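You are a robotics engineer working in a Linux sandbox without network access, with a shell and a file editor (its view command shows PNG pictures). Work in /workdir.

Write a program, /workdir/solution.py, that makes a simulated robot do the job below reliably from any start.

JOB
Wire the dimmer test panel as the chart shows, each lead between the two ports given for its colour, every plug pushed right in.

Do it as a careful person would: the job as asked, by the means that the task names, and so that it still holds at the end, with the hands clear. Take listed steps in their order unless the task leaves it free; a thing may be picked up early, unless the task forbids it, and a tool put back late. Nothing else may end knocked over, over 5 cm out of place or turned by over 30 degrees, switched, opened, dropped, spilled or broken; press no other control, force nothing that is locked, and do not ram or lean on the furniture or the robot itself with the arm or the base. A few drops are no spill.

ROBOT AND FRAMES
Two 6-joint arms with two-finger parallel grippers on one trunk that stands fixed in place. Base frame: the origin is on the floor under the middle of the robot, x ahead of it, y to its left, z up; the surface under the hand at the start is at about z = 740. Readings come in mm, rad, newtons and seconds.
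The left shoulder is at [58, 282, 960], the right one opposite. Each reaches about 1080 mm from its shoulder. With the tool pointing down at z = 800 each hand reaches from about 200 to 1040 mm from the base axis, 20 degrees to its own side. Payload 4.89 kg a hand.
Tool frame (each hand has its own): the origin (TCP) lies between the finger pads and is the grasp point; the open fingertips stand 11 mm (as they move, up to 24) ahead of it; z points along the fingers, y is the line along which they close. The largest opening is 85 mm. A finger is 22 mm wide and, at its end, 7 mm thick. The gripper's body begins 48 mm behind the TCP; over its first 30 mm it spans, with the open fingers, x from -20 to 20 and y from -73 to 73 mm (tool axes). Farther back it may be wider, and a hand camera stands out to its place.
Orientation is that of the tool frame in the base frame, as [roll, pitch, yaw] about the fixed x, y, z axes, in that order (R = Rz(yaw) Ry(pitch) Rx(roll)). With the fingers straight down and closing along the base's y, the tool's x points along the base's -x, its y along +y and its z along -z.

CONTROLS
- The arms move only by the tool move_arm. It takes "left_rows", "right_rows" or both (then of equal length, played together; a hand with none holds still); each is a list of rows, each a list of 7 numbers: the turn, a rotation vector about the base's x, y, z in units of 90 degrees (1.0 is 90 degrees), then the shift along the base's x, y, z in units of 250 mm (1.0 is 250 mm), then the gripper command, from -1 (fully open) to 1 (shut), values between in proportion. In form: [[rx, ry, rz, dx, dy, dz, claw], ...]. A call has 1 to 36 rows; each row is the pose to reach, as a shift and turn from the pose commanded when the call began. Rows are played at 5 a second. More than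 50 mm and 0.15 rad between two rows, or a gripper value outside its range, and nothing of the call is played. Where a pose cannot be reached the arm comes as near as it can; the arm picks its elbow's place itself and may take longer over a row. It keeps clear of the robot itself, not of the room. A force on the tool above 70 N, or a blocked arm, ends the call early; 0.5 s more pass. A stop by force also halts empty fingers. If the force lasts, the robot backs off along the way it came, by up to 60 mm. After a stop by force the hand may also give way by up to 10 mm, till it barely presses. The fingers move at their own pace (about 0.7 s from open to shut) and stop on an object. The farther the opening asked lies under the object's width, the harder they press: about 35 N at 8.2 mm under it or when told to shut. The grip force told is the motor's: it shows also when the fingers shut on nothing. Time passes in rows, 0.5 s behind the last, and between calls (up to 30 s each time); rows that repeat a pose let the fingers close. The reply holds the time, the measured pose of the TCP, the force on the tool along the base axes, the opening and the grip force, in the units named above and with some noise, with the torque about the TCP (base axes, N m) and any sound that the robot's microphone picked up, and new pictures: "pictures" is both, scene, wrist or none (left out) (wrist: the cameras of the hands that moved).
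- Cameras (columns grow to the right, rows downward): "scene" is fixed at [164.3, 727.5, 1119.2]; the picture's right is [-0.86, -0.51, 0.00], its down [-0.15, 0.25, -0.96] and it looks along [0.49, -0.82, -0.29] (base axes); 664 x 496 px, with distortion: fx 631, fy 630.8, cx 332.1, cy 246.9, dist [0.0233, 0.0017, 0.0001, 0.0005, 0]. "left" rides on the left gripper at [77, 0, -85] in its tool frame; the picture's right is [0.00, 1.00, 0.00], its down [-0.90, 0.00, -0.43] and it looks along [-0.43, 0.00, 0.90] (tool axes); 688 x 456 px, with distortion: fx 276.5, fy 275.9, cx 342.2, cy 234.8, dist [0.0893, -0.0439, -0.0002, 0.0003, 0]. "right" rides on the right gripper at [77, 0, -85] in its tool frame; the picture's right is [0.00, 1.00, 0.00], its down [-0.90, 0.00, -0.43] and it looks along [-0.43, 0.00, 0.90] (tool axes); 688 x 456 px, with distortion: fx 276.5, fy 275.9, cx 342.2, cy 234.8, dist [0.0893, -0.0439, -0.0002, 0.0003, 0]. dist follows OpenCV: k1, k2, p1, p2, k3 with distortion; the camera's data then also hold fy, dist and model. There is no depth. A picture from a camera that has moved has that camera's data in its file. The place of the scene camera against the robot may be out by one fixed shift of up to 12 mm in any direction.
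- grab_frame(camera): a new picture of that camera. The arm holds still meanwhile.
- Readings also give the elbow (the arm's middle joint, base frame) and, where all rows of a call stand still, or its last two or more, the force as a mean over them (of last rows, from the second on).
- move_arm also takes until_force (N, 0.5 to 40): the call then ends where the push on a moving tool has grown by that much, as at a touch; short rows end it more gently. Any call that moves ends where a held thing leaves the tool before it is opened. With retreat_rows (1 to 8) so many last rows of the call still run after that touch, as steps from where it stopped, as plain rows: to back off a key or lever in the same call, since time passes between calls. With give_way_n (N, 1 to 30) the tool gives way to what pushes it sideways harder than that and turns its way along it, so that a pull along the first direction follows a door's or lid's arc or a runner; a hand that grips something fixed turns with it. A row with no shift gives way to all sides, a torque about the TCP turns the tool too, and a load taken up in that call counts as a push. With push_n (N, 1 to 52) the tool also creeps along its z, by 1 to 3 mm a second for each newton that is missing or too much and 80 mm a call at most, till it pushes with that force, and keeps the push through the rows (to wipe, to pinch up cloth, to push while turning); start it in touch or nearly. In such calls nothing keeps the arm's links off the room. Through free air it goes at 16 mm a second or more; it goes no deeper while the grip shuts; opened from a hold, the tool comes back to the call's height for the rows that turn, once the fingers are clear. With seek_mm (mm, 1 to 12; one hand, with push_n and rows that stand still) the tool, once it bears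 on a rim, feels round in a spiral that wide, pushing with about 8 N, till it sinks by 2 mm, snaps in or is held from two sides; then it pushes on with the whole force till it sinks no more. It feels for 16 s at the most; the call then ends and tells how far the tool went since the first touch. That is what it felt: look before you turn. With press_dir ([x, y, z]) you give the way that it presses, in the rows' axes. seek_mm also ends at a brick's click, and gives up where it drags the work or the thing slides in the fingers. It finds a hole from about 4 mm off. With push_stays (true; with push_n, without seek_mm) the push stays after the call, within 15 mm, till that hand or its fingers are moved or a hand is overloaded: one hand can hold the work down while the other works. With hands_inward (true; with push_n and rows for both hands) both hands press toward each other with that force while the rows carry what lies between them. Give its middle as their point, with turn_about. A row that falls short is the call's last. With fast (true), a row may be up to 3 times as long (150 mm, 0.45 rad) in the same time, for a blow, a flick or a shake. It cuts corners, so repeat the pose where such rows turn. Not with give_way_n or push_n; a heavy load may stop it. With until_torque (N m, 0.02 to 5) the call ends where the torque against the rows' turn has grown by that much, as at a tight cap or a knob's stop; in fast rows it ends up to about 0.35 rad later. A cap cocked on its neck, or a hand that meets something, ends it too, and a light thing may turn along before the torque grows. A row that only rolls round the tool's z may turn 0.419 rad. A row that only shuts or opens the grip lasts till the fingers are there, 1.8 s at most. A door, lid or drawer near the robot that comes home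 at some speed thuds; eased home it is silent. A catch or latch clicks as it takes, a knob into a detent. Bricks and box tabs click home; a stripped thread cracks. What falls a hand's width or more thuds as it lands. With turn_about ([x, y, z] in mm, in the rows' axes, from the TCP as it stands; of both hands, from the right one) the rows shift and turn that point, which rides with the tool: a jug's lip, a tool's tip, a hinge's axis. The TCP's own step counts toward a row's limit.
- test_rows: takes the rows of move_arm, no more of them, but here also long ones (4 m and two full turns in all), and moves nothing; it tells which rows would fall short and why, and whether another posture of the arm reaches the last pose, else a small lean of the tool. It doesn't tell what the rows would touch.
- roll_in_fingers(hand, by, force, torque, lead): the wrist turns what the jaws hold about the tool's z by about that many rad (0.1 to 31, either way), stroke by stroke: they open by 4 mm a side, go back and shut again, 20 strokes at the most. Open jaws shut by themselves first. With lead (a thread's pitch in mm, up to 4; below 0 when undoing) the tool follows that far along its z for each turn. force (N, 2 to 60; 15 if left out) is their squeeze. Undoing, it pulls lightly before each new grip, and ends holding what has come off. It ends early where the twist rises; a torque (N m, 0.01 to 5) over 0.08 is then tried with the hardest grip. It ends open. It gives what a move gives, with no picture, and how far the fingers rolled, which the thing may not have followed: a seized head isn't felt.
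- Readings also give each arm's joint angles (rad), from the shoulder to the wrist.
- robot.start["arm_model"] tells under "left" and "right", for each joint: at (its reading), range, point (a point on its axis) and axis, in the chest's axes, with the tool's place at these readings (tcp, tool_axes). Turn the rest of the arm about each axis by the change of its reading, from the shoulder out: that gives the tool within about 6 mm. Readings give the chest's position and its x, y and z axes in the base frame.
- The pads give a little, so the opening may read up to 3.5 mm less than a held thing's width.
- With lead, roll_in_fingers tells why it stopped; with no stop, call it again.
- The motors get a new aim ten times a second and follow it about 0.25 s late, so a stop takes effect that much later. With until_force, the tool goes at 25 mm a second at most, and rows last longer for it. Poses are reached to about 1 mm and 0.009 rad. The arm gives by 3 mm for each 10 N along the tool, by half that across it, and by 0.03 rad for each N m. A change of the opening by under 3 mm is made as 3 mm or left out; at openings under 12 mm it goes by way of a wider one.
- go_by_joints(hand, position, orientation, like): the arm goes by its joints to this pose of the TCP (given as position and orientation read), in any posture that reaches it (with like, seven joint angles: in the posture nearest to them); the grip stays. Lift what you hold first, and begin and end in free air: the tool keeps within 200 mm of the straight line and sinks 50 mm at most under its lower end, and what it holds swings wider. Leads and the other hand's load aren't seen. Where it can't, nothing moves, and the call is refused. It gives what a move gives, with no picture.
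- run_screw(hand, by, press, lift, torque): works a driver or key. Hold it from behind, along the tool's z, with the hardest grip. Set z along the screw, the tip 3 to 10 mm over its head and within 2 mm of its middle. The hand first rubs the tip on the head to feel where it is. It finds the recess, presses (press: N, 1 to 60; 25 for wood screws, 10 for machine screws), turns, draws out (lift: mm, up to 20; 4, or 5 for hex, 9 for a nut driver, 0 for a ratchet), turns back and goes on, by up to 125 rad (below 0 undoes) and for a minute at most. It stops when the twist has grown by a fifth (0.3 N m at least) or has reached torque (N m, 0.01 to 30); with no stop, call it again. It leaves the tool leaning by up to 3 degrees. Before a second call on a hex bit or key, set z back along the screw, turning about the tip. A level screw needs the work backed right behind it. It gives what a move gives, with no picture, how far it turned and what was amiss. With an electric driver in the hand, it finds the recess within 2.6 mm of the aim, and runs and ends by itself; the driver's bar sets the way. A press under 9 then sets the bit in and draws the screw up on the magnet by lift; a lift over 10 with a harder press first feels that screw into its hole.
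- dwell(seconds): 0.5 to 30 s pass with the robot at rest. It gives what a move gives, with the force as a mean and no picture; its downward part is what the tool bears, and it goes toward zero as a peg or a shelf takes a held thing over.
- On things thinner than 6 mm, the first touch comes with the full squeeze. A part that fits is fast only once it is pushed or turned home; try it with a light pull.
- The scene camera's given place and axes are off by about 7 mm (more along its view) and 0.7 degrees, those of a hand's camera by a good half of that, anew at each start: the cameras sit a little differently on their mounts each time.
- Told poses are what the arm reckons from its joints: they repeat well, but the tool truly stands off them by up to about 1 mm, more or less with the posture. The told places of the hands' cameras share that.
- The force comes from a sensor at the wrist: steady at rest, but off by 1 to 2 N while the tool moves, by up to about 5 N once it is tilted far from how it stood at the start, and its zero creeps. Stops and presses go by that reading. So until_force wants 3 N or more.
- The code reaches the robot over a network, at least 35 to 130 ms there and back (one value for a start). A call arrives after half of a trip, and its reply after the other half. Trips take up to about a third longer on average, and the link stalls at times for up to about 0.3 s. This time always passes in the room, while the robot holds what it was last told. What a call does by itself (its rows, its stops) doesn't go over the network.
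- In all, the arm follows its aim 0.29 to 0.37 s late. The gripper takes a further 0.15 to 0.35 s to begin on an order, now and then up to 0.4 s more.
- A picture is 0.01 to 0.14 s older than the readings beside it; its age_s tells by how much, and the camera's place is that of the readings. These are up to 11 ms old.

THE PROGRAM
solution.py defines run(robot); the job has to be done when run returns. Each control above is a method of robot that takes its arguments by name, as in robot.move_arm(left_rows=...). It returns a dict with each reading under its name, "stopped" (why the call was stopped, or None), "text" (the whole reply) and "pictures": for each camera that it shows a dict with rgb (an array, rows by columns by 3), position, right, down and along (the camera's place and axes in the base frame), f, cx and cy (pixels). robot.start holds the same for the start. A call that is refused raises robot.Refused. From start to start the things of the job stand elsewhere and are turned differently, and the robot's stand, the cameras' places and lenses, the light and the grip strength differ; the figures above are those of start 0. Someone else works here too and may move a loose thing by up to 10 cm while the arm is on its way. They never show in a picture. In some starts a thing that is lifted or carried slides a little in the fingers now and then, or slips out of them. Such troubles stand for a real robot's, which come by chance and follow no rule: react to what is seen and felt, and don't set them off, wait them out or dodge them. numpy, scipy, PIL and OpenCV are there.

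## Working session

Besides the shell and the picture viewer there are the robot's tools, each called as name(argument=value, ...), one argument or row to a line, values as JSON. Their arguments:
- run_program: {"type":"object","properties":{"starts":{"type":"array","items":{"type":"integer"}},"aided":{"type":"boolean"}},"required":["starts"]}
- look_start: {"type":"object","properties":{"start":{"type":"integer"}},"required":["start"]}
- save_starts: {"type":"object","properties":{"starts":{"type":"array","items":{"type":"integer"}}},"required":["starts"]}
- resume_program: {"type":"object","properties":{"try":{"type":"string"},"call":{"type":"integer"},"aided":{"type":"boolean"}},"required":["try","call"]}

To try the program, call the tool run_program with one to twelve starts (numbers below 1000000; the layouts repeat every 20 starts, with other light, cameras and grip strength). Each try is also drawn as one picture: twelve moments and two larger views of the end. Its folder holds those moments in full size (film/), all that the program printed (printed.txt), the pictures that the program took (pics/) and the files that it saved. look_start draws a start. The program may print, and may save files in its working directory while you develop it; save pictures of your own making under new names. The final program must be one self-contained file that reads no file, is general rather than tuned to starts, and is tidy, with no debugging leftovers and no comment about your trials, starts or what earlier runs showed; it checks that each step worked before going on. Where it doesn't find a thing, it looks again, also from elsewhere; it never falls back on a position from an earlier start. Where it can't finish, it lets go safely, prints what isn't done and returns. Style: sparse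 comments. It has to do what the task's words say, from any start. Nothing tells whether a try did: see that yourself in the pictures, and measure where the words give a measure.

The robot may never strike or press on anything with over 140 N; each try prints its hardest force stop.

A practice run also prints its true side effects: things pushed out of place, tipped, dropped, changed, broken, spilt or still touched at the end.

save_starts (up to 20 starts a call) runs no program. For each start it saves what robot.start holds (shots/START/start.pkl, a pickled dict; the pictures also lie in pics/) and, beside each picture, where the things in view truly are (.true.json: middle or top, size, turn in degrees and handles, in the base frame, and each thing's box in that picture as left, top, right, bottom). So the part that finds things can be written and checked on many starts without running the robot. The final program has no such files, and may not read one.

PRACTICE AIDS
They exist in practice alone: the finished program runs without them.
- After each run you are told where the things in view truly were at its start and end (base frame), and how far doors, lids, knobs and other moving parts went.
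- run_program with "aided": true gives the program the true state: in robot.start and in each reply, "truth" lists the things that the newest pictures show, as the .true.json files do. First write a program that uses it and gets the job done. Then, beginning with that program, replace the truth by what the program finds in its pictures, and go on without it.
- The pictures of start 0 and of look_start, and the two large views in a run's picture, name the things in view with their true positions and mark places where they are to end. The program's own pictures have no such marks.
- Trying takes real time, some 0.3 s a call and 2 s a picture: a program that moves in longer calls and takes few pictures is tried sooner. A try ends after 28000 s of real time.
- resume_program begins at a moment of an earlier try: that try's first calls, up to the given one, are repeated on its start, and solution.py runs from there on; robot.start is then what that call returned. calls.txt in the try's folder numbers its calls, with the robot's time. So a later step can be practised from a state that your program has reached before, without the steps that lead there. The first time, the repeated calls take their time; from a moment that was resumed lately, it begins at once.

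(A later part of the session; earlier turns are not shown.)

View /tmp/a.png

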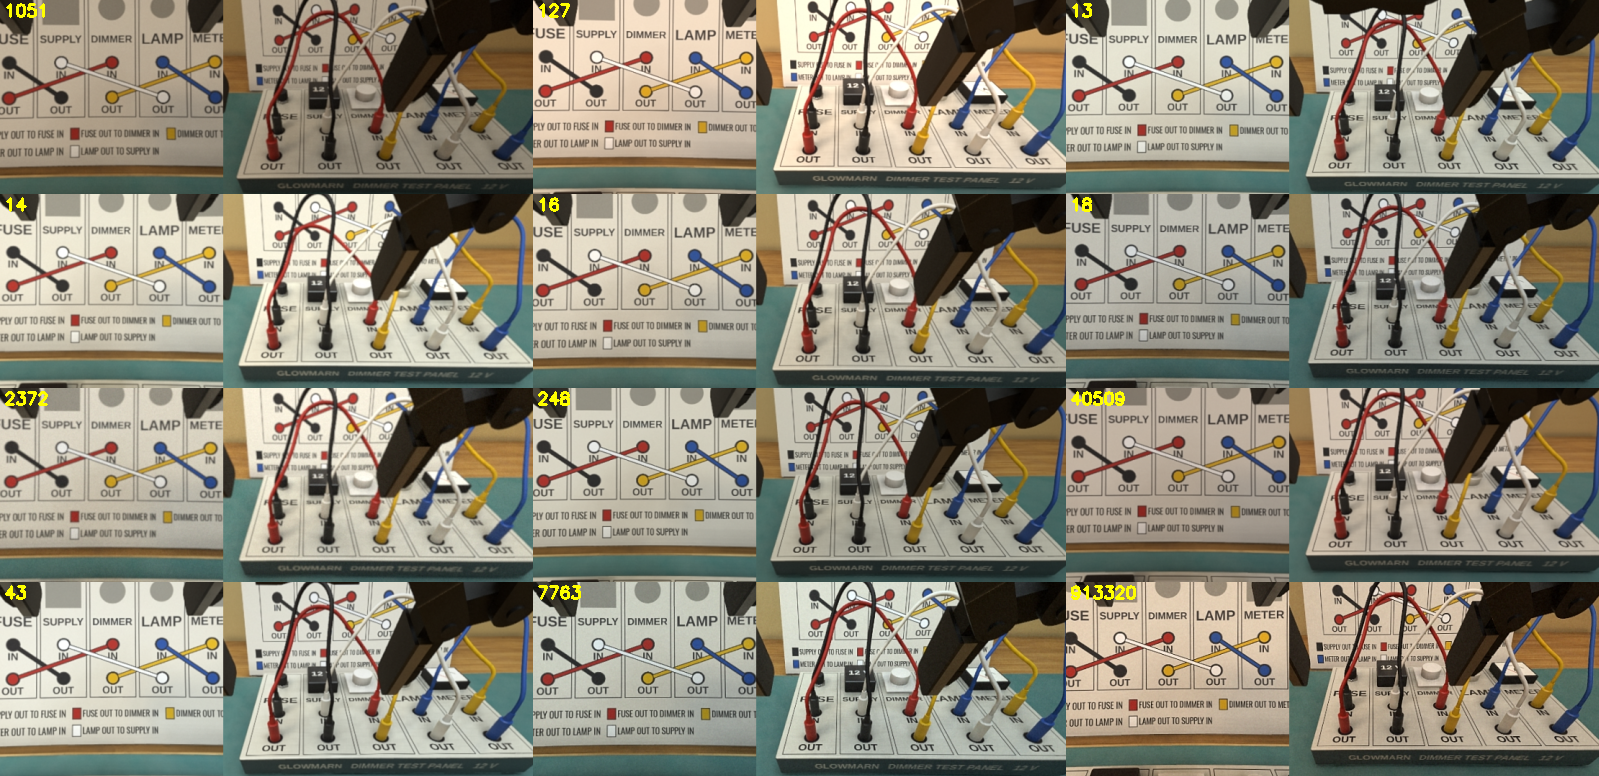

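View /workdir/runs/014_start14/film.png

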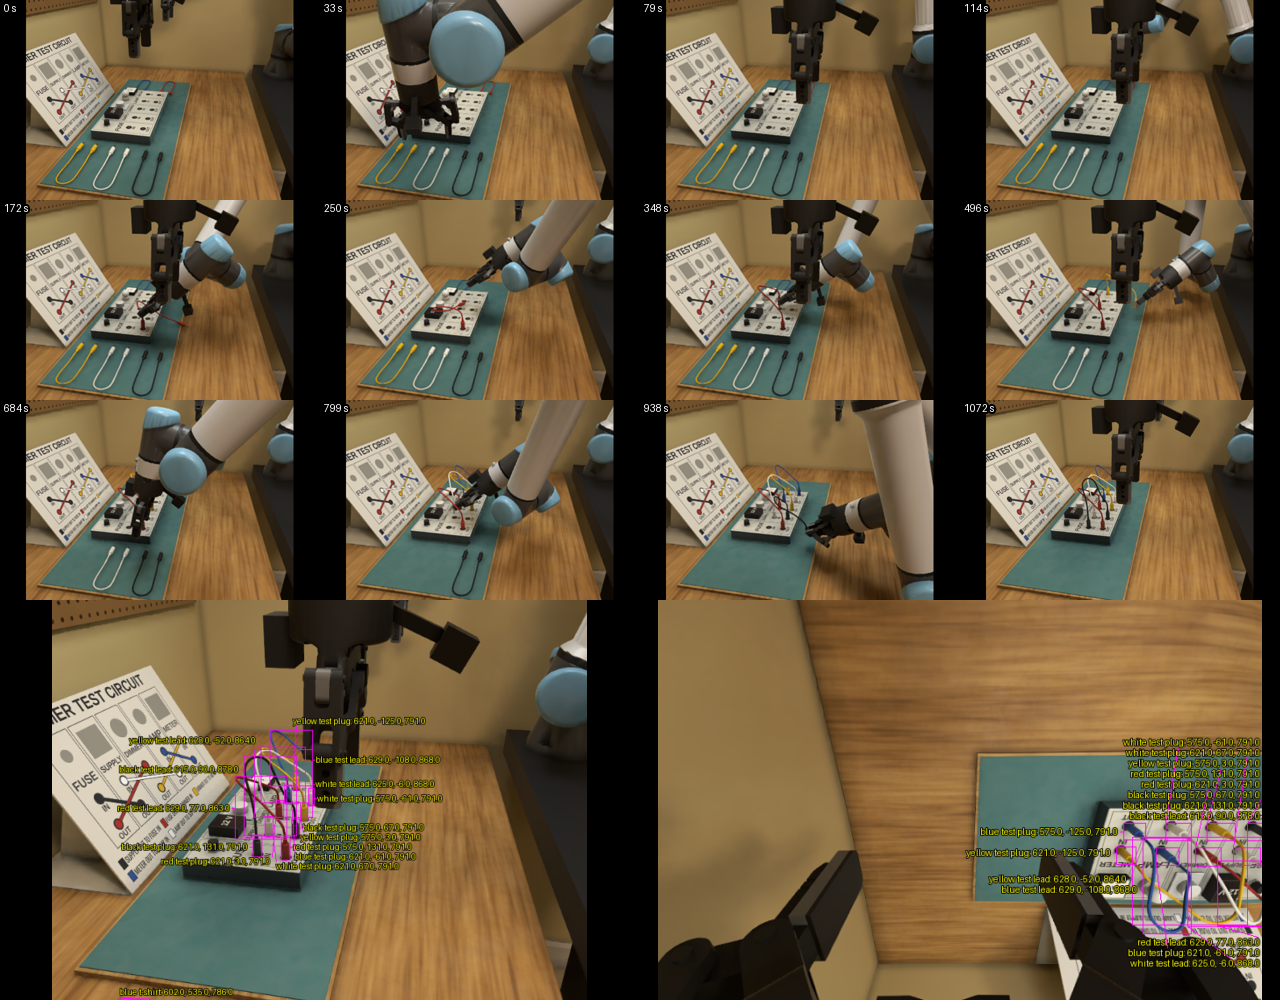

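run_program(
  starts=[21,62,83,104,345,566,2889,31410,77775,250017,600999,808083],
)

```text
start 21: the program ran to its end; ended at 869 s after 409 calls; force stops 0; side effects: none; picture: runs/015_start21/film.png
truly, at the start (base frame, mm): black test lead middle [524.0, 307.0, 754.0]; black test plug middle [502.0, 214.0, 757.0], turned 171.0 degrees; black test plug middle [546.0, 214.0, 757.0], turned 4.0 degrees; red test lead middle [564.0, -301.0, 754.0]; red test plug middle [542.0, -208.0, 757.0], turned 15.0 degrees; red test plug middle [586.0, -208.0, 757.0], turned 168.0 degrees; yellow test lead middle [724.0, 307.0, 754.0]; yellow test plug middle [702.0, 214.0, 757.0], turned 173.0 degrees; yellow test plug middle [746.0, 214.0, 757.0], turned 6.0 degrees; blue test lead middle [684.0, -301.0, 754.0]; blue test plug middle [662.0, -208.0, 757.0], turned 14.0 degrees; blue test plug middle [706.0, -208.0, 757.0], turned 16.0 degrees; white test lead middle [624.0, 307.0, 754.0]; white test plug middle [602.0, 214.0, 757.0], turned 171.0 degrees; white test plug middle [646.0, 214.0, 757.0], turned 4.0 degrees; dimmer test panel middle [639.0, 3.0, 788.0], turned -90.0 degrees
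truly, at the end (base frame, mm): black test lead middle [615.0, 87.0, 878.0]; black test plug middle [621.0, 131.0, 791.0], turned -102.0 degrees; black test plug middle [575.0, 67.0, 791.0], turned -20.0 degrees; red test lead middle [622.0, 72.0, 870.0]; red test plug middle [621.0, 3.0, 791.0], turned -158.0 degrees; red test plug middle [575.0, 131.0, 791.0], turned 179.0 degrees; yellow test lead middle [627.0, -53.0, 866.0]; yellow test plug middle [575.0, 3.0, 791.0], turned -17.0 degrees; yellow test plug middle [621.0, -125.0, 791.0], turned -3.0 degrees; blue test lead middle [628.0, -108.0, 869.0]; blue test plug middle [575.0, -125.0, 791.0], turned -157.0 degrees; blue test plug middle [621.0, -61.0, 791.0], turned -171.0 degrees; white test lead middle [619.0, -3.0, 872.0]; white test plug middle [621.0, 67.0, 791.0], turned -23.0 degrees; white test plug middle [575.0, -61.0, 791.0], turned -20.0 degrees; blue t-shirt middle [603.0, 534.0, 786.0], its own corners (two of the hem, then the upper outer ends) [[561.0, 436.0, 742.0], [579.0, 468.0, 741.0], [642.0, 437.0, 770.0], [629.0, 438.0, 744.0]], the middle of its top edge [624.0, 593.0, 819.0], 12% lying open
All leads are wired as the chart shows.

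start 62: the program ran to its end; ended at 823 s after 390 calls; force stops 0; side effects: none; picture: runs/015_start62/film.png
truly, at the start (base frame, mm): black test lead middle [524.0, 307.0, 754.0]; black test plug middle [502.0, 214.0, 757.0], turned 171.0 degrees; black test plug middle [546.0, 214.0, 757.0], turned 4.0 degrees; red test lead middle [564.0, -301.0, 754.0]; red test plug middle [542.0, -208.0, 757.0], turned 15.0 degrees; red test plug middle [586.0, -208.0, 757.0], turned 168.0 degrees; yellow test lead middle [724.0, 307.0, 754.0]; yellow test plug middle [702.0, 214.0, 757.0], turned 173.0 degrees; yellow test plug middle [746.0, 214.0, 757.0], turned 6.0 degrees; blue test lead middle [684.0, -301.0, 754.0]; blue test plug middle [662.0, -208.0, 757.0], turned 14.0 degrees; blue test plug middle [706.0, -208.0, 757.0], turned 16.0 degrees; white test lead middle [624.0, 307.0, 754.0]; white test plug middle [602.0, 214.0, 757.0], turned 171.0 degrees; white test plug middle [646.0, 214.0, 757.0], turned 4.0 degrees; blue t-shirt middle [603.0, 534.0, 786.0], its own corners (two of the hem, then the upper outer ends) [[561.0, 436.0, 742.0], [579.0, 468.0, 741.0], [642.0, 437.0, 770.0], [629.0, 438.0, 744.0]], the middle of its top edge [624.0, 593.0, 819.0], 12% lying open
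truly, at the end (base frame, mm): black test lead middle [614.0, 89.0, 879.0]; black test plug middle [621.0, 131.0, 791.0], turned -103.0 degrees; black test plug middle [575.0, 67.0, 791.0], turned -7.0 degrees; red test lead middle [621.0, 72.0, 871.0]; red test plug middle [621.0, 3.0, 791.0], turned -160.0 degrees; red test plug middle [575.0, 131.0, 791.0], turned -178.0 degrees; yellow test lead middle [627.0, -53.0, 865.0]; yellow test plug middle [575.0, 3.0, 791.0], turned -20.0 degrees; yellow test plug middle [621.0, -125.0, 791.0], turned -17.0 degrees; blue test lead middle [628.0, -108.0, 869.0]; blue test plug middle [575.0, -125.0, 791.0], turned -156.0 degrees; blue test plug middle [621.0, -61.0, 791.0], turned -168.0 degrees; white test lead middle [618.0, -2.0, 872.0]; white test plug middle [621.0, 67.0, 791.0], turned -24.0 degrees; white test plug middle [575.0, -61.0, 791.0], turned 0.0 degrees; blue t-shirt middle [603.0, 534.0, 786.0], its own corners (two of the hem, then the upper outer ends) [[561.0, 436.0, 742.0], [579.0, 468.0, 741.0], [642.0, 437.0, 770.0], [629.0, 438.0, 744.0]], the middle of its top edge [624.0, 593.0, 819.0], 12% lying open
All leads are wired as the chart shows.

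start 83: the program ran to its end; ended at 832 s after 394 calls; force stops 0; side effects: none; picture: runs/015_start83/film.png
truly, at the start (base frame, mm): black test lead middle [574.0, 257.0, 754.0]; black test plug middle [552.0, 164.0, 757.0], turned 171.0 degrees; black test plug middle [596.0, 164.0, 757.0], turned 4.0 degrees; red test lead middle [614.0, -351.0, 754.0]; red test plug middle [592.0, -258.0, 757.0], turned 15.0 degrees; red test plug middle [636.0, -258.0, 757.0], turned 168.0 degrees; yellow test lead middle [774.0, 257.0, 754.0]; yellow test plug middle [752.0, 164.0, 757.0], turned 173.0 degrees; yellow test plug middle [796.0, 164.0, 757.0], turned 6.0 degrees; blue test lead middle [734.0, -351.0, 754.0]; blue test plug middle [712.0, -258.0, 757.0], turned 14.0 degrees; blue test plug middle [756.0, -258.0, 757.0], turned 16.0 degrees; white test lead middle [674.0, 257.0, 754.0]; white test plug middle [652.0, 164.0, 757.0], turned 171.0 degrees; white test plug middle [696.0, 164.0, 757.0], turned 4.0 degrees; dimmer test panel middle [689.0, -47.0, 788.0], turned -90.0 degrees
truly, at the end (base frame, mm): black test lead middle [663.0, 40.0, 879.0]; black test plug middle [671.0, 81.0, 791.0], turned -101.0 degrees; black test plug middle [625.0, 17.0, 791.0], turned 2.0 degrees; red test lead middle [676.0, 24.0, 867.0]; red test plug middle [671.0, -47.0, 791.0], turned -152.0 degrees; red test plug middle [625.0, 81.0, 791.0], turned -179.0 degrees; yellow test lead middle [677.0, -102.0, 865.0]; yellow test plug middle [625.0, -47.0, 791.0], turned -17.0 degrees; yellow test plug middle [671.0, -175.0, 791.0], turned 7.0 degrees; blue test lead middle [679.0, -158.0, 868.0]; blue test plug middle [625.0, -175.0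, 791.0], turned -156.0 degrees; blue test plug middle [671.0, -111.0, 791.0], turned -171.0 degrees; white test lead middle [665.0, -50.0, 874.0]; white test plug middle [671.0, 17.0, 791.0], turned -22.0 degrees; white test plug middle [625.0, -111.0, 791.0], turned 2.0 degrees; blue t-shirt middle [653.0, 484.0, 786.0], its own corners (two of the hem, then the upper outer ends) [[611.0, 386.0, 742.0], [629.0, 418.0, 741.0], [692.0, 387.0, 770.0], [679.0, 388.0, 744.0]], the middle of its top edge [674.0, 543.0, 819.0], 12% lying open
All leads are wired as the chart shows.

start 104: the program ran to its end; ended at 885 s after 419 calls; force stops 0; side effects: none; picture: runs/015_start104/film.png
truly, at the start (base frame, mm): black test lead middle [524.0, 307.0, 754.0]; black test plug middle [502.0, 214.0, 757.0], turned 171.0 degrees; black test plug middle [546.0, 214.0, 757.0], turned 4.0 degrees; red test lead middle [564.0, -301.0, 754.0]; red test plug middle [542.0, -208.0, 757.0], turned 15.0 degrees; red test plug middle [586.0, -208.0, 757.0], turned 168.0 degrees; yellow test lead middle [724.0, 307.0, 754.0]; yellow test plug middle [702.0, 214.0, 757.0], turned 173.0 degrees; yellow test plug middle [746.0, 214.0, 757.0], turned 6.0 degrees; blue test lead middle [684.0, -301.0, 754.0]; blue test plug middle [662.0, -208.0, 757.0], turned 14.0 degrees; blue test plug middle [706.0, -208.0, 757.0], turned 16.0 degrees; white test lead middle [624.0, 307.0, 754.0]; white test plug middle [602.0, 214.0, 757.0], turned 171.0 degrees; white test plug middle [646.0, 214.0, 757.0], turned 4.0 degrees; blue t-shirt middle [603.0, 534.0, 786.0], its own corners (two of the hem, then the upper outer ends) [[561.0, 436.0, 742.0], [579.0,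 468.0, 741.0], [642.0, 437.0, 770.0], [629.0, 438.0, 744.0]], the middle of its top edge [624.0, 593.0, 819.0], 12% lying open
truly, at the end (base frame, mm): black test lead middle [614.0, 91.0, 879.0]; black test plug middle [621.0, 131.0, 791.0], turned -102.0 degrees; black test plug middle [575.0, 67.0, 791.0], turned 2.0 degrees; red test lead middle [621.0, 72.0, 871.0]; red test plug middle [621.0, 3.0, 791.0], turned -157.0 degrees; red test plug middle [575.0, 131.0, 791.0], turned 179.0 degrees; yellow test lead middle [627.0, -52.0, 865.0]; yellow test plug middle [575.0, 3.0, 791.0], turned -21.0 degrees; yellow test plug middle [621.0, -125.0, 791.0], turned 1.0 degrees; blue test lead middle [628.0, -107.0, 869.0]; blue test plug middle [575.0, -125.0, 791.0], turned -156.0 degrees; blue test plug middle [621.0, -61.0, 791.0], turned -171.0 degrees; white test lead middle [618.0, -1.0, 872.0]; white test plug middle [621.0, 67.0, 791.0], turned -23.0 degrees; white test plug middle [575.0, -61.0, 791.0], turned -1.0 degrees
Trying again: the plug has slipped out of the left hand.
All leads are wired as the chart shows.

start 345: the program ran to its end; ended at 878 s after 408 calls; force stops 0; side effects: none; picture: runs/015_start345/film.png
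truly, at the start (base frame, mm): black test lead middle [524.0, 307.0, 754.0]; black test plug middle [502.0, 214.0, 757.0], turned 171.0 degrees; black test plug middle [546.0, 214.0, 757.0], turned 4.0 degrees; red test lead middle [564.0, -300.0, 754.0]; red test plug middle [542.0, -208.0, 757.0], turned 15.0 degrees; red test plug middle [586.0, -208.0, 757.0], turned 168.0 degrees; yellow test lead middle [724.0, 307.0, 754.0]; yellow test plug middle [702.0, 214.0, 757.0], turned 173.0 degrees; yellow test plug middle [746.0, 214.0, 757.0], turned 6.0 degrees; blue test lead middle [684.0, -300.0, 754.0]; blue test plug middle [662.0, -208.0, 757.0], turned 14.0 degrees; blue test plug middle [706.0, -208.0, 757.0], turned 16.0 degrees; white test lead middle [624.0, 307.0, 754.0]; white test plug middle [602.0, 214.0, 757.0], turned 171.0 degrees; white test plug middle [646.0, 214.0, 757.0], turned 4.0 degrees; blue t-shirt middle [602.0, 535.0, 786.0], its own corners (two of the hem, then the upper outer ends) [[560.0, 437.0, 742.0], [578.0, 468.0, 741.0], [642.0, 438.0, 770.0], [628.0, 439.0, 744.0]], the middle of its top edge [624.0, 593.0, 819.0], 12% lying open
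truly, at the end (base frame, mm): black test lead middle [614.0, 90.0, 879.0]; black test plug middle [621.0, 131.0, 791.0], turned -106.0 degrees; black test plug middle [575.0, 67.0, 791.0], turned -5.0 degrees; red test lead middle [621.0, 72.0, 871.0]; red test plug middle [621.0, 3.0, 791.0], turned -158.0 degrees; red test plug middle [575.0, 131.0, 791.0], turned 178.0 degrees; yellow test lead middle [626.0, -53.0, 867.0]; yellow test plug middle [575.0, 3.0, 791.0], turned -20.0 degrees; yellow test plug middle [621.0, -125.0, 791.0], turned 3.0 degrees; blue test lead middle [627.0, -107.0, 870.0]; blue test plug middle [575.0, -125.0, 791.0], turned -157.0 degrees; blue test plug middle [621.0, -61.0, 791.0], turned -170.0 degrees; white test lead middle [618.0, -1.0, 872.0]; white test plug middle [621.0, 67.0, 791.0], turned -24.0 degrees; white test plug middle [575.0, -61.0, 791.0], turned 1.0 degrees; blue t-shirt middle [602.0, 535.0, 786.0], its own corners (two of the hem, then the upper outer ends) [[560.0, 437.0, 742.0], [578.0, 468.0, 741.0], [642.0, 438.0, 770.0], [628.0, 439.0, 744.0]], the middle of its top edge [624.0, 593.0, 819.0], 12% lying open
All leads are wired as the chart shows.

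start 566: the program ran to its end; ended at 954 s after 424 calls; force stops 0; side effects: none; picture: runs/015_start566/film.png
truly, at the start (base frame, mm): black test lead middle [524.0, 307.0, 754.0]; black test plug middle [502.0, 214.0, 757.0], turned 171.0 degrees; black test plug middle [546.0, 214.0, 757.0], turned 4.0 degrees; red test lead middle [564.0, -301.0, 754.0]; red test plug middle [542.0, -208.0, 757.0], turned 15.0 degrees; red test plug middle [586.0, -208.0, 757.0], turned 168.0 degrees; yellow test lead middle [724.0, 307.0, 754.0]; yellow test plug middle [702.0, 214.0, 757.0], turned 173.0 degrees; yellow test plug middle [746.0, 214.0, 757.0], turned 6.0 degrees; blue test lead middle [684.0, -301.0, 754.0]; blue test plug middle [662.0, -208.0, 757.0], turned 14.0 degrees; blue test plug middle [706.0, -208.0, 757.0], turned 16.0 degrees; white test lead middle [624.0, 307.0, 754.0]; white test plug middle [602.0, 214.0, 757.0], turned 171.0 degrees; white test plug middle [646.0, 214.0, 757.0], turned 4.0 degrees; dimmer test panel middle [639.0, 3.0, 788.0], turned -90.0 degrees
truly, at the end (base frame, mm): black test lead middle [614.0, 90.0, 879.0]; black test plug middle [621.0, 131.0, 791.0], turned -102.0 degrees; black test plug middle [575.0, 67.0, 791.0], turned 1.0 degrees; red test lead middle [621.0, 72.0, 871.0]; red test plug middle [621.0, 3.0, 791.0], turned -153.0 degrees; red test plug middle [575.0, 131.0, 791.0], turned 180.0 degrees; yellow test lead middle [627.0, -52.0, 866.0]; yellow test plug middle [575.0, 3.0, 791.0], turned -18.0 degrees; yellow test plug middle [621.0, -125.0, 791.0], turned 2.0 degrees; blue test lead middle [628.0, -108.0, 869.0]; blue test plug middle [575.0, -125.0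, 791.0], turned -155.0 degrees; blue test plug middle [621.0, -61.0, 791.0], turned -172.0 degrees; white test lead middle [618.0, -2.0, 872.0]; white test plug middle [621.0, 67.0, 791.0], turned -24.0 degrees; white test plug middle [575.0, -61.0, 791.0], turned 1.0 degrees; blue t-shirt middle [603.0, 534.0, 786.0], its own corners (two of the hem, then the upper outer ends) [[561.0, 436.0, 742.0], [579.0, 468.0, 741.0], [642.0, 437.0, 770.0], [629.0, 438.0, 744.0]], the middle of its top edge [624.0, 593.0, 819.0], 12% lying open
Trying again: the plug has slipped out of the left hand.
All leads are wired as the chart shows.

start 2889: the program ran to its end; ended at 877 s after 412 calls; force stops 0; side effects: none; picture: runs/015_start2889/film.png
truly, at the start (base frame, mm): black test lead middle [524.0, 307.0, 754.0]; black test plug middle [502.0, 214.0, 757.0], turned 171.0 degrees; black test plug middle [546.0, 214.0, 757.0], turned 4.0 degrees; red test lead middle [564.0, -301.0, 754.0]; red test plug middle [542.0, -208.0, 757.0], turned 15.0 degrees; red test plug middle [586.0, -208.0, 757.0], turned 168.0 degrees; yellow test lead middle [724.0, 307.0, 754.0]; yellow test plug middle [702.0, 214.0, 757.0], turned 173.0 degrees; yellow test plug middle [746.0, 214.0, 757.0], turned 6.0 degrees; blue test lead middle [684.0, -301.0, 754.0]; blue test plug middle [662.0, -208.0, 757.0], turned 14.0 degrees; blue test plug middle [706.0, -208.0, 757.0], turned 16.0 degrees; white test lead middle [624.0, 307.0, 754.0]; white test plug middle [602.0, 214.0, 757.0], turned 171.0 degrees; white test plug middle [646.0, 214.0, 757.0], turned 4.0 degrees; dimmer test panel middle [639.0, 3.0, 788.0], turned -90.0 degrees
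truly, at the end (base frame, mm): black test lead middle [614.0, 90.0, 879.0]; black test plug middle [621.0, 131.0, 791.0], turned -102.0 degrees; black test plug middle [575.0, 67.0, 791.0], turned 5.0 degrees; red test lead middle [621.0, 71.0, 871.0]; red test plug middle [621.0, 3.0, 791.0], turned -158.0 degrees; red test plug middle [575.0, 131.0, 791.0], turned 179.0 degrees; yellow test lead middle [627.0, -52.0, 865.0]; yellow test plug middle [575.0, 3.0, 791.0], turned -11.0 degrees; yellow test plug middle [621.0, -125.0, 791.0], turned 7.0 degrees; blue test lead middle [629.0, -109.0, 868.0]; blue test plug middle [575.0, -125.0, 791.0], turned -155.0 degrees; blue test plug middle [621.0, -61.0, 791.0], turned -173.0 degrees; white test lead middle [618.0, -2.0, 872.0]; white test plug middle [621.0, 67.0, 791.0], turned -23.0 degrees; white test plug middle [575.0, -61.0, 791.0], turned 4.0 degrees; blue t-shirt middle [603.0, 534.0, 786.0], its own corners (two of the hem, then the upper outer ends) [[561.0, 436.0, 742.0], [579.0, 468.0, 741.0], [642.0, 437.0, 770.0], [629.0, 438.0, 744.0]], the middle of its top edge [624.0, 593.0, 819.0], 12% lying open
All leads are wired as the chart shows.

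start 31410: the program ran to its end; ended at 878 s after 406 calls; force stops 0; side effects: none; picture: runs/015_start31410/film.png
truly, at the start (base frame, mm): black test lead middle [524.0, 307.0, 754.0]; black test plug middle [502.0, 214.0, 757.0], turned 171.0 degrees; black test plug middle [546.0, 214.0, 757.0], turned 4.0 degrees; red test lead middle [564.0, -301.0, 754.0]; red test plug middle [542.0, -208.0, 757.0], turned 15.0 degrees; red test plug middle [586.0, -208.0, 757.0], turned 168.0 degrees; yellow test lead middle [724.0, 307.0, 754.0]; yellow test plug middle [702.0, 214.0, 757.0], turned 173.0 degrees; yellow test plug middle [746.0, 214.0, 757.0], turned 6.0 degrees; blue test lead middle [684.0, -301.0, 754.0]; blue test plug middle [662.0, -208.0, 757.0], turned 14.0 degrees; blue test plug middle [706.0, -208.0, 757.0], turned 16.0 degrees; white test lead middle [624.0, 307.0, 754.0]; white test plug middle [602.0, 214.0, 757.0], turned 171.0 degrees; white test plug middle [646.0, 214.0, 757.0], turned 4.0 degrees; dimmer test panel middle [639.0, 3.0, 788.0], turned -90.0 degrees
truly, at the end (base frame, mm): black test lead middle [614.0, 90.0, 879.0]; black test plug middle [621.0, 131.0, 791.0], turned -102.0 degrees; black test plug middle [575.0, 67.0, 791.0], turned -3.0 degrees; red test lead middle [622.0, 72.0, 870.0]; red test plug middle [621.0, 3.0, 791.0], turned -157.0 degrees; red test plug middle [575.0, 131.0, 791.0], turned 175.0 degrees; yellow test lead middle [626.0, -52.0, 866.0]; yellow test plug middle [575.0, 3.0, 791.0], turned -16.0 degrees; yellow test plug middle [621.0, -125.0, 791.0], turned 9.0 degrees; blue test lead middle [626.0, -110.0, 871.0]; blue test plug middle [575.0, -125.0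, 791.0], turned -175.0 degrees; blue test plug middle [621.0, -61.0, 791.0], turned 168.0 degrees; white test lead middle [619.0, -2.0, 872.0]; white test plug middle [621.0, 67.0, 791.0], turned -23.0 degrees; white test plug middle [575.0, -61.0, 791.0], turned -2.0 degrees; blue t-shirt middle [603.0, 534.0, 786.0], its own corners (two of the hem, then the upper outer ends) [[561.0, 436.0, 742.0], [579.0, 468.0, 741.0], [642.0, 437.0, 770.0], [629.0, 438.0, 744.0]], the middle of its top edge [624.0, 593.0, 819.0], 12% lying open
All leads are wired as the chart shows.

start 77775: the program ran to its end; ended at 901 s after 402 calls; force stops 0; side effects: none; picture: runs/015_start77775/film.png
truly, at the start (base frame, mm): black test lead middle [524.0, 307.0, 754.0]; black test plug middle [502.0, 214.0, 757.0], turned 171.0 degrees; black test plug middle [546.0, 214.0, 757.0], turned 4.0 degrees; red test lead middle [564.0, -301.0, 754.0]; red test plug middle [542.0, -208.0, 757.0], turned 15.0 degrees; red test plug middle [586.0, -208.0, 757.0], turned 168.0 degrees; yellow test lead middle [724.0, 307.0, 754.0]; yellow test plug middle [702.0, 214.0, 757.0], turned 173.0 degrees; yellow test plug middle [746.0, 214.0, 757.0], turned 6.0 degrees; blue test lead middle [684.0, -301.0, 754.0]; blue test plug middle [662.0, -208.0, 757.0], turned 14.0 degrees; blue test plug middle [706.0, -208.0, 757.0], turned 16.0 degrees; white test lead middle [624.0, 307.0, 754.0]; white test plug middle [602.0, 214.0, 757.0], turned 171.0 degrees; white test plug middle [646.0, 214.0, 757.0], turned 4.0 degrees; dimmer test panel middle [639.0, 3.0, 788.0], turned -90.0 degrees
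truly, at the end (base frame, mm): black test lead middle [613.0, 91.0, 879.0]; black test plug middle [621.0, 131.0, 791.0], turned -98.0 degrees; black test plug middle [575.0, 67.0, 791.0], turned 1.0 degrees; red test lead middle [621.0, 72.0, 871.0]; red test plug middle [621.0, 3.0, 791.0], turned -158.0 degrees; red test plug middle [575.0, 131.0, 791.0], turned 179.0 degrees; yellow test lead middle [628.0, -53.0, 865.0]; yellow test plug middle [575.0, 3.0, 791.0], turned -26.0 degrees; yellow test plug middle [621.0, -125.0, 791.0], turned 4.0 degrees; blue test lead middle [628.0, -108.0, 869.0]; blue test plug middle [575.0, -125.0, 791.0], turned -155.0 degrees; blue test plug middle [621.0, -61.0, 791.0], turned -172.0 degrees; white test lead middle [619.0, -2.0, 872.0]; white test plug middle [621.0, 67.0, 791.0], turned -21.0 degrees; white test plug middle [575.0, -61.0, 791.0], turned 2.0 degrees; blue t-shirt middle [603.0, 534.0, 786.0], its own corners (two of the hem, then the upper outer ends) [[561.0, 436.0, 742.0], [579.0, 468.0, 741.0], [642.0, 437.0, 770.0], [629.0, 438.0, 744.0]], the middle of its top edge [624.0, 593.0, 819.0], 12% lying open
All leads are wired as the chart shows.

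start 250017: the program ran to its end; ended at 867 s after 403 calls; force stops 0; side effects: none; picture: runs/015_start250017/film.png
truly, at the start (base frame, mm): black test lead middle [524.0, 307.0, 754.0]; black test plug middle [502.0, 214.0, 757.0], turned 171.0 degrees; black test plug middle [546.0, 214.0, 757.0], turned 4.0 degrees; red test lead middle [564.0, -301.0, 754.0]; red test plug middle [542.0, -208.0, 757.0], turned 15.0 degrees; red test plug middle [586.0, -208.0, 757.0], turned 168.0 degrees; yellow test lead middle [724.0, 307.0, 754.0]; yellow test plug middle [702.0, 214.0, 757.0], turned 173.0 degrees; yellow test plug middle [746.0, 214.0, 757.0], turned 6.0 degrees; blue test lead middle [684.0, -301.0, 754.0]; blue test plug middle [662.0, -208.0, 757.0], turned 14.0 degrees; blue test plug middle [706.0, -208.0, 757.0], turned 16.0 degrees; white test lead middle [624.0, 307.0, 754.0]; white test plug middle [602.0, 214.0, 757.0], turned 171.0 degrees; white test plug middle [646.0, 214.0, 757.0], turned 4.0 degrees; blue t-shirt middle [603.0, 534.0, 786.0], its own corners (two of the hem, then the upper outer ends) [[561.0, 436.0, 742.0], [579.0, 468.0, 741.0], [642.0, 437.0, 770.0], [629.0, 438.0, 744.0]], the middle of its top edge [624.0, 593.0, 819.0], 12% lying open
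truly, at the end (base frame, mm): black test lead middle [613.0, 90.0, 879.0]; black test plug middle [621.0, 131.0, 791.0], turned -102.0 degrees; black test plug middle [575.0, 67.0, 791.0], turned -2.0 degrees; red test lead middle [621.0, 72.0, 871.0]; red test plug middle [621.0, 3.0, 791.0], turned -158.0 degrees; red test plug middle [575.0, 131.0, 791.0], turned 179.0 degrees; yellow test lead middle [629.0, -52.0, 863.0]; yellow test plug middle [575.0, 3.0, 791.0], turned -20.0 degrees; yellow test plug middle [621.0, -125.0, 791.0], turned 3.0 degrees; blue test lead middle [629.0, -109.0, 868.0]; blue test plug middle [575.0, -125.0, 791.0], turned -170.0 degrees; blue test plug middle [621.0, -61.0, 791.0], turned -178.0 degrees; white test lead middle [618.0, -2.0, 872.0]; white test plug middle [621.0, 67.0, 791.0], turned -24.0 degrees; white test plug middle [575.0, -61.0, 791.0], turned 1.0 degrees; blue t-shirt middle [603.0, 534.0, 786.0], its own corners (two of the hem, then the upper outer ends) [[561.0, 436.0, 742.0], [579.0, 468.0, 741.0], [642.0, 437.0, 770.0], [629.0, 438.0, 744.0]], the middle of its top edge [624.0, 593.0, 819.0], 12% lying open
All leads are wired as the chart shows.

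start 600999: the program ran to its end; ended at 832 s after 393 calls; force stops 0; side effects: none; picture: runs/015_start600999/film.png
truly, at the start (base frame, mm): black test lead middle [524.0, 307.0, 754.0]; black test plug middle [502.0, 214.0, 757.0], turned 171.0 degrees; black test plug middle [546.0, 214.0, 757.0], turned 4.0 degrees; red test lead middle [564.0, -301.0, 754.0]; red test plug middle [542.0, -208.0, 757.0], turned 15.0 degrees; red test plug middle [586.0, -208.0, 757.0], turned 168.0 degrees; yellow test lead middle [724.0, 307.0, 754.0]; yellow test plug middle [702.0, 214.0, 757.0], turned 173.0 degrees; yellow test plug middle [746.0, 214.0, 757.0], turned 6.0 degrees; blue test lead middle [684.0, -301.0, 754.0]; blue test plug middle [662.0, -208.0, 757.0], turned 14.0 degrees; blue test plug middle [706.0, -208.0, 757.0], turned 16.0 degrees; white test lead middle [624.0, 307.0, 754.0]; white test plug middle [602.0, 214.0, 757.0], turned 171.0 degrees; white test plug middle [646.0, 214.0, 757.0], turned 4.0 degrees; blue t-shirt middle [603.0, 534.0, 786.0], its own corners (two of the hem, then the upper outer ends) [[561.0, 436.0, 742.0], [579.0, 468.0, 741.0], [642.0, 437.0, 770.0], [629.0, 438.0, 744.0]], the middle of its top edge [624.0, 593.0, 819.0], 12% lying open
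truly, at the end (base frame, mm): black test lead middle [614.0, 90.0, 879.0]; black test plug middle [621.0, 131.0, 791.0], turned -102.0 degrees; black test plug middle [575.0, 67.0, 791.0], turned -2.0 degrees; red test lead middle [622.0, 72.0, 871.0]; red test plug middle [621.0, 3.0, 791.0], turned -157.0 degrees; red test plug middle [575.0, 131.0, 791.0], turned 179.0 degrees; yellow test lead middle [627.0, -53.0, 866.0]; yellow test plug middle [575.0, 3.0, 791.0], turned -17.0 degrees; yellow test plug middle [621.0, -125.0, 791.0], turned 0.0 degrees; blue test lead middle [628.0, -108.0, 868.0]; blue test plug middle [575.0, -125.0, 791.0], turned -155.0 degrees; blue test plug middle [621.0, -61.0, 791.0], turned -171.0 degrees; white test lead middle [619.0, -2.0, 872.0]; white test plug middle [621.0, 67.0, 791.0], turned -24.0 degrees; white test plug middle [575.0, -61.0, 791.0], turned -3.0 degrees; blue t-shirt middle [603.0, 534.0, 786.0], its own corners (two of the hem, then the upper outer ends) [[561.0, 436.0, 742.0], [579.0, 468.0, 741.0], [642.0, 437.0, 770.0], [629.0, 438.0, 744.0]], the middle of its top edge [624.0, 593.0, 819.0], 12% lying open
All leads are wired as the chart shows.

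start 808083: the program ran to its end; ended at 941 s after 430 calls; force stops 0; side effects: none; picture: runs/015_start808083/film.png
truly, at the start (base frame, mm): black test lead middle [574.0, 257.0, 754.0]; black test plug middle [552.0, 164.0, 757.0], turned 171.0 degrees; black test plug middle [596.0, 164.0, 757.0], turned 4.0 degrees; red test lead middle [614.0, -351.0, 754.0]; red test plug middle [592.0, -258.0, 757.0], turned 15.0 degrees; red test plug middle [636.0, -258.0, 757.0], turned 168.0 degrees; yellow test lead middle [774.0, 257.0, 754.0]; yellow test plug middle [752.0, 164.0, 757.0], turned 173.0 degrees; yellow test plug middle [796.0, 164.0, 757.0], turned 6.0 degrees; blue test lead middle [734.0, -351.0, 754.0]; blue test plug middle [712.0, -258.0, 757.0], turned 14.0 degrees; blue test plug middle [756.0, -258.0, 757.0], turned 16.0 degrees; white test lead middle [674.0, 257.0, 754.0]; white test plug middle [652.0, 164.0, 757.0], turned 171.0 degrees; white test plug middle [696.0, 164.0, 757.0], turned 4.0 degrees; dimmer test panel middle [689.0, -47.0, 788.0], turned -90.0 degrees
truly, at the end (base frame, mm): black test lead middle [662.0, 42.0, 880.0]; black test plug middle [671.0, 81.0, 791.0], turned -102.0 degrees; black test plug middle [625.0, 17.0, 791.0], turned 19.0 degrees; red test lead middle [674.0, 24.0, 868.0]; red test plug middle [671.0, -46.0, 791.0], turned -155.0 degrees; red test plug middle [625.0, 81.0, 791.0], turned -179.0 degrees; yellow test lead middle [678.0, -101.0, 865.0]; yellow test plug middle [625.0, -47.0, 791.0], turned -18.0 degrees; yellow test plug middle [671.0, -175.0, 791.0], turned 3.0 degrees; blue test lead middle [679.0, -158.0, 868.0]; blue test plug middle [625.0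, -175.0, 791.0], turned -157.0 degrees; blue test plug middle [671.0, -110.0, 791.0], turned -172.0 degrees; white test lead middle [666.0, -50.0, 874.0]; white test plug middle [671.0, 17.0, 791.0], turned -23.0 degrees; white test plug middle [625.0, -111.0, 791.0], turned 2.0 degrees; blue t-shirt middle [653.0, 484.0, 786.0], its own corners (two of the hem, then the upper outer ends) [[611.0, 386.0, 742.0], [629.0, 418.0, 741.0], [692.0, 387.0, 770.0], [679.0, 388.0, 744.0]], the middle of its top edge [674.0, 543.0, 819.0], 12% lying open
All leads are wired as the chart shows.
```

```bash
cd /workdir; cmp solution.py dev/final_v14.py && echo same; grep -c '_Rec\|pickle\|open(\|truth' solution.py; cat runs/01[45]_*/printed.txt | sort | uniq -c; grep -l slipped runs/01[45]_*/printed.txt | wc -l; python3 - <<'EOF'
import glob,cv2,os,numpy as np
tiles=[]
for d in sorted(glob.glob('runs/015_*')):
    f=sorted([x for x in glob.glob(d+'/pics/*.png') if not os.path.basename(x).startswith('000')],key=lambda x:int(os.path.basename(x).split('_')[0]))
    a=cv2.imread(f[7])[::-1,::-1][130:400,190:500]; b=cv2.imread(f[-10])[::-1,::-1][20:290,230:660]
    t=np.hstack([a,b]); t=cv2.resize(t,None,fx=.72,fy=.72,interpolation=cv2.INTER_AREA); cv2.putText(t,d.split('start')[1],(4,16),0,.55,(0,255,255),2); tiles.append(t)
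cv2.imwrite('/tmp/b.png',np.vstack([np.hstack(tiles[i:i+3]) for i in range(0,12,3)]))
EOF
```

```text
same
0
     24 All leads are wired as the chart shows.
      5 Trying again: the plug has slipped out of the left hand.
      3 Trying again: the plug has slipped out of the right hand.
6
```

View /tmp/b.png

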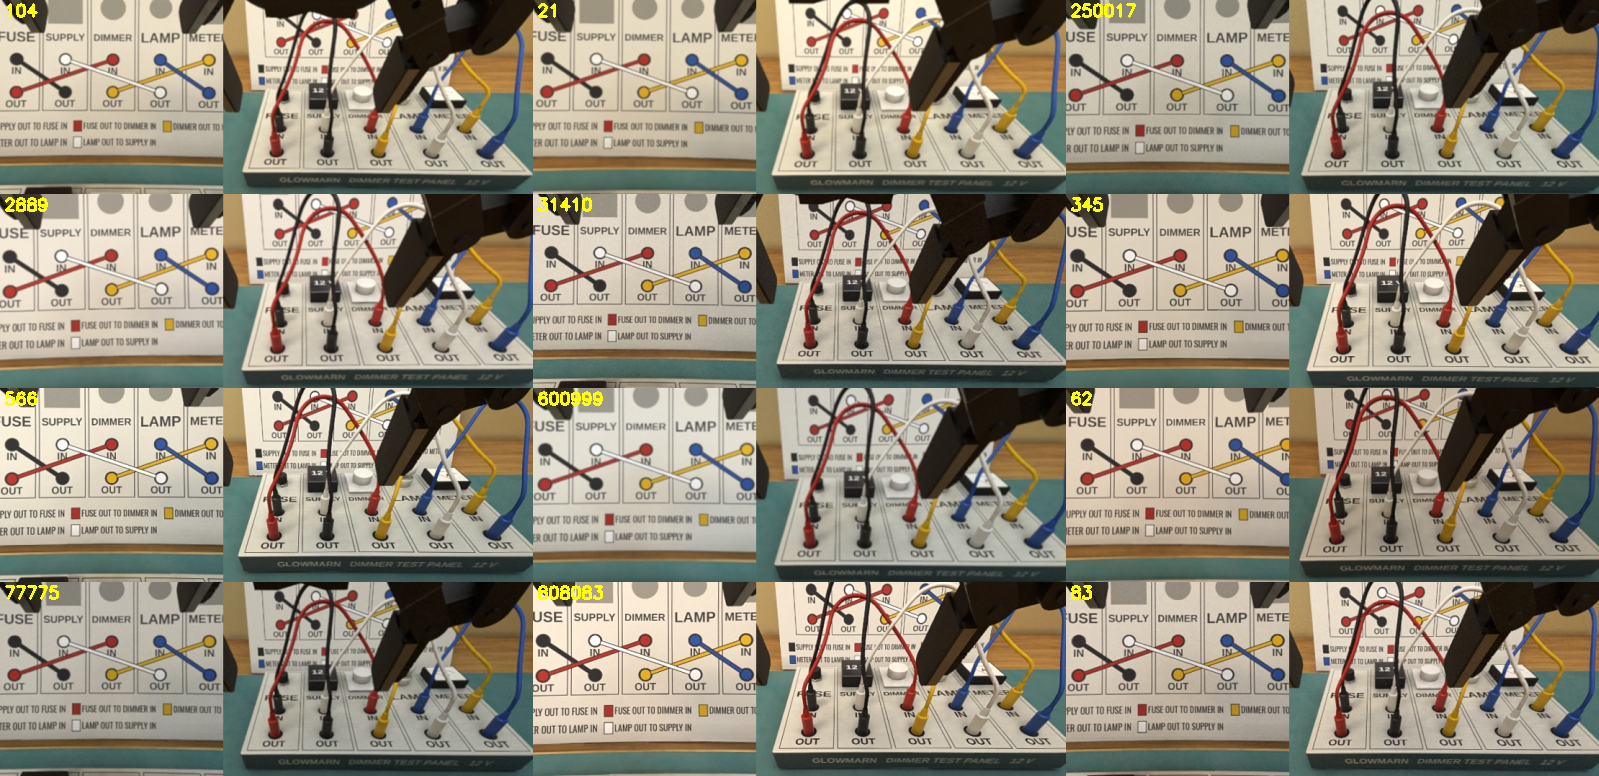

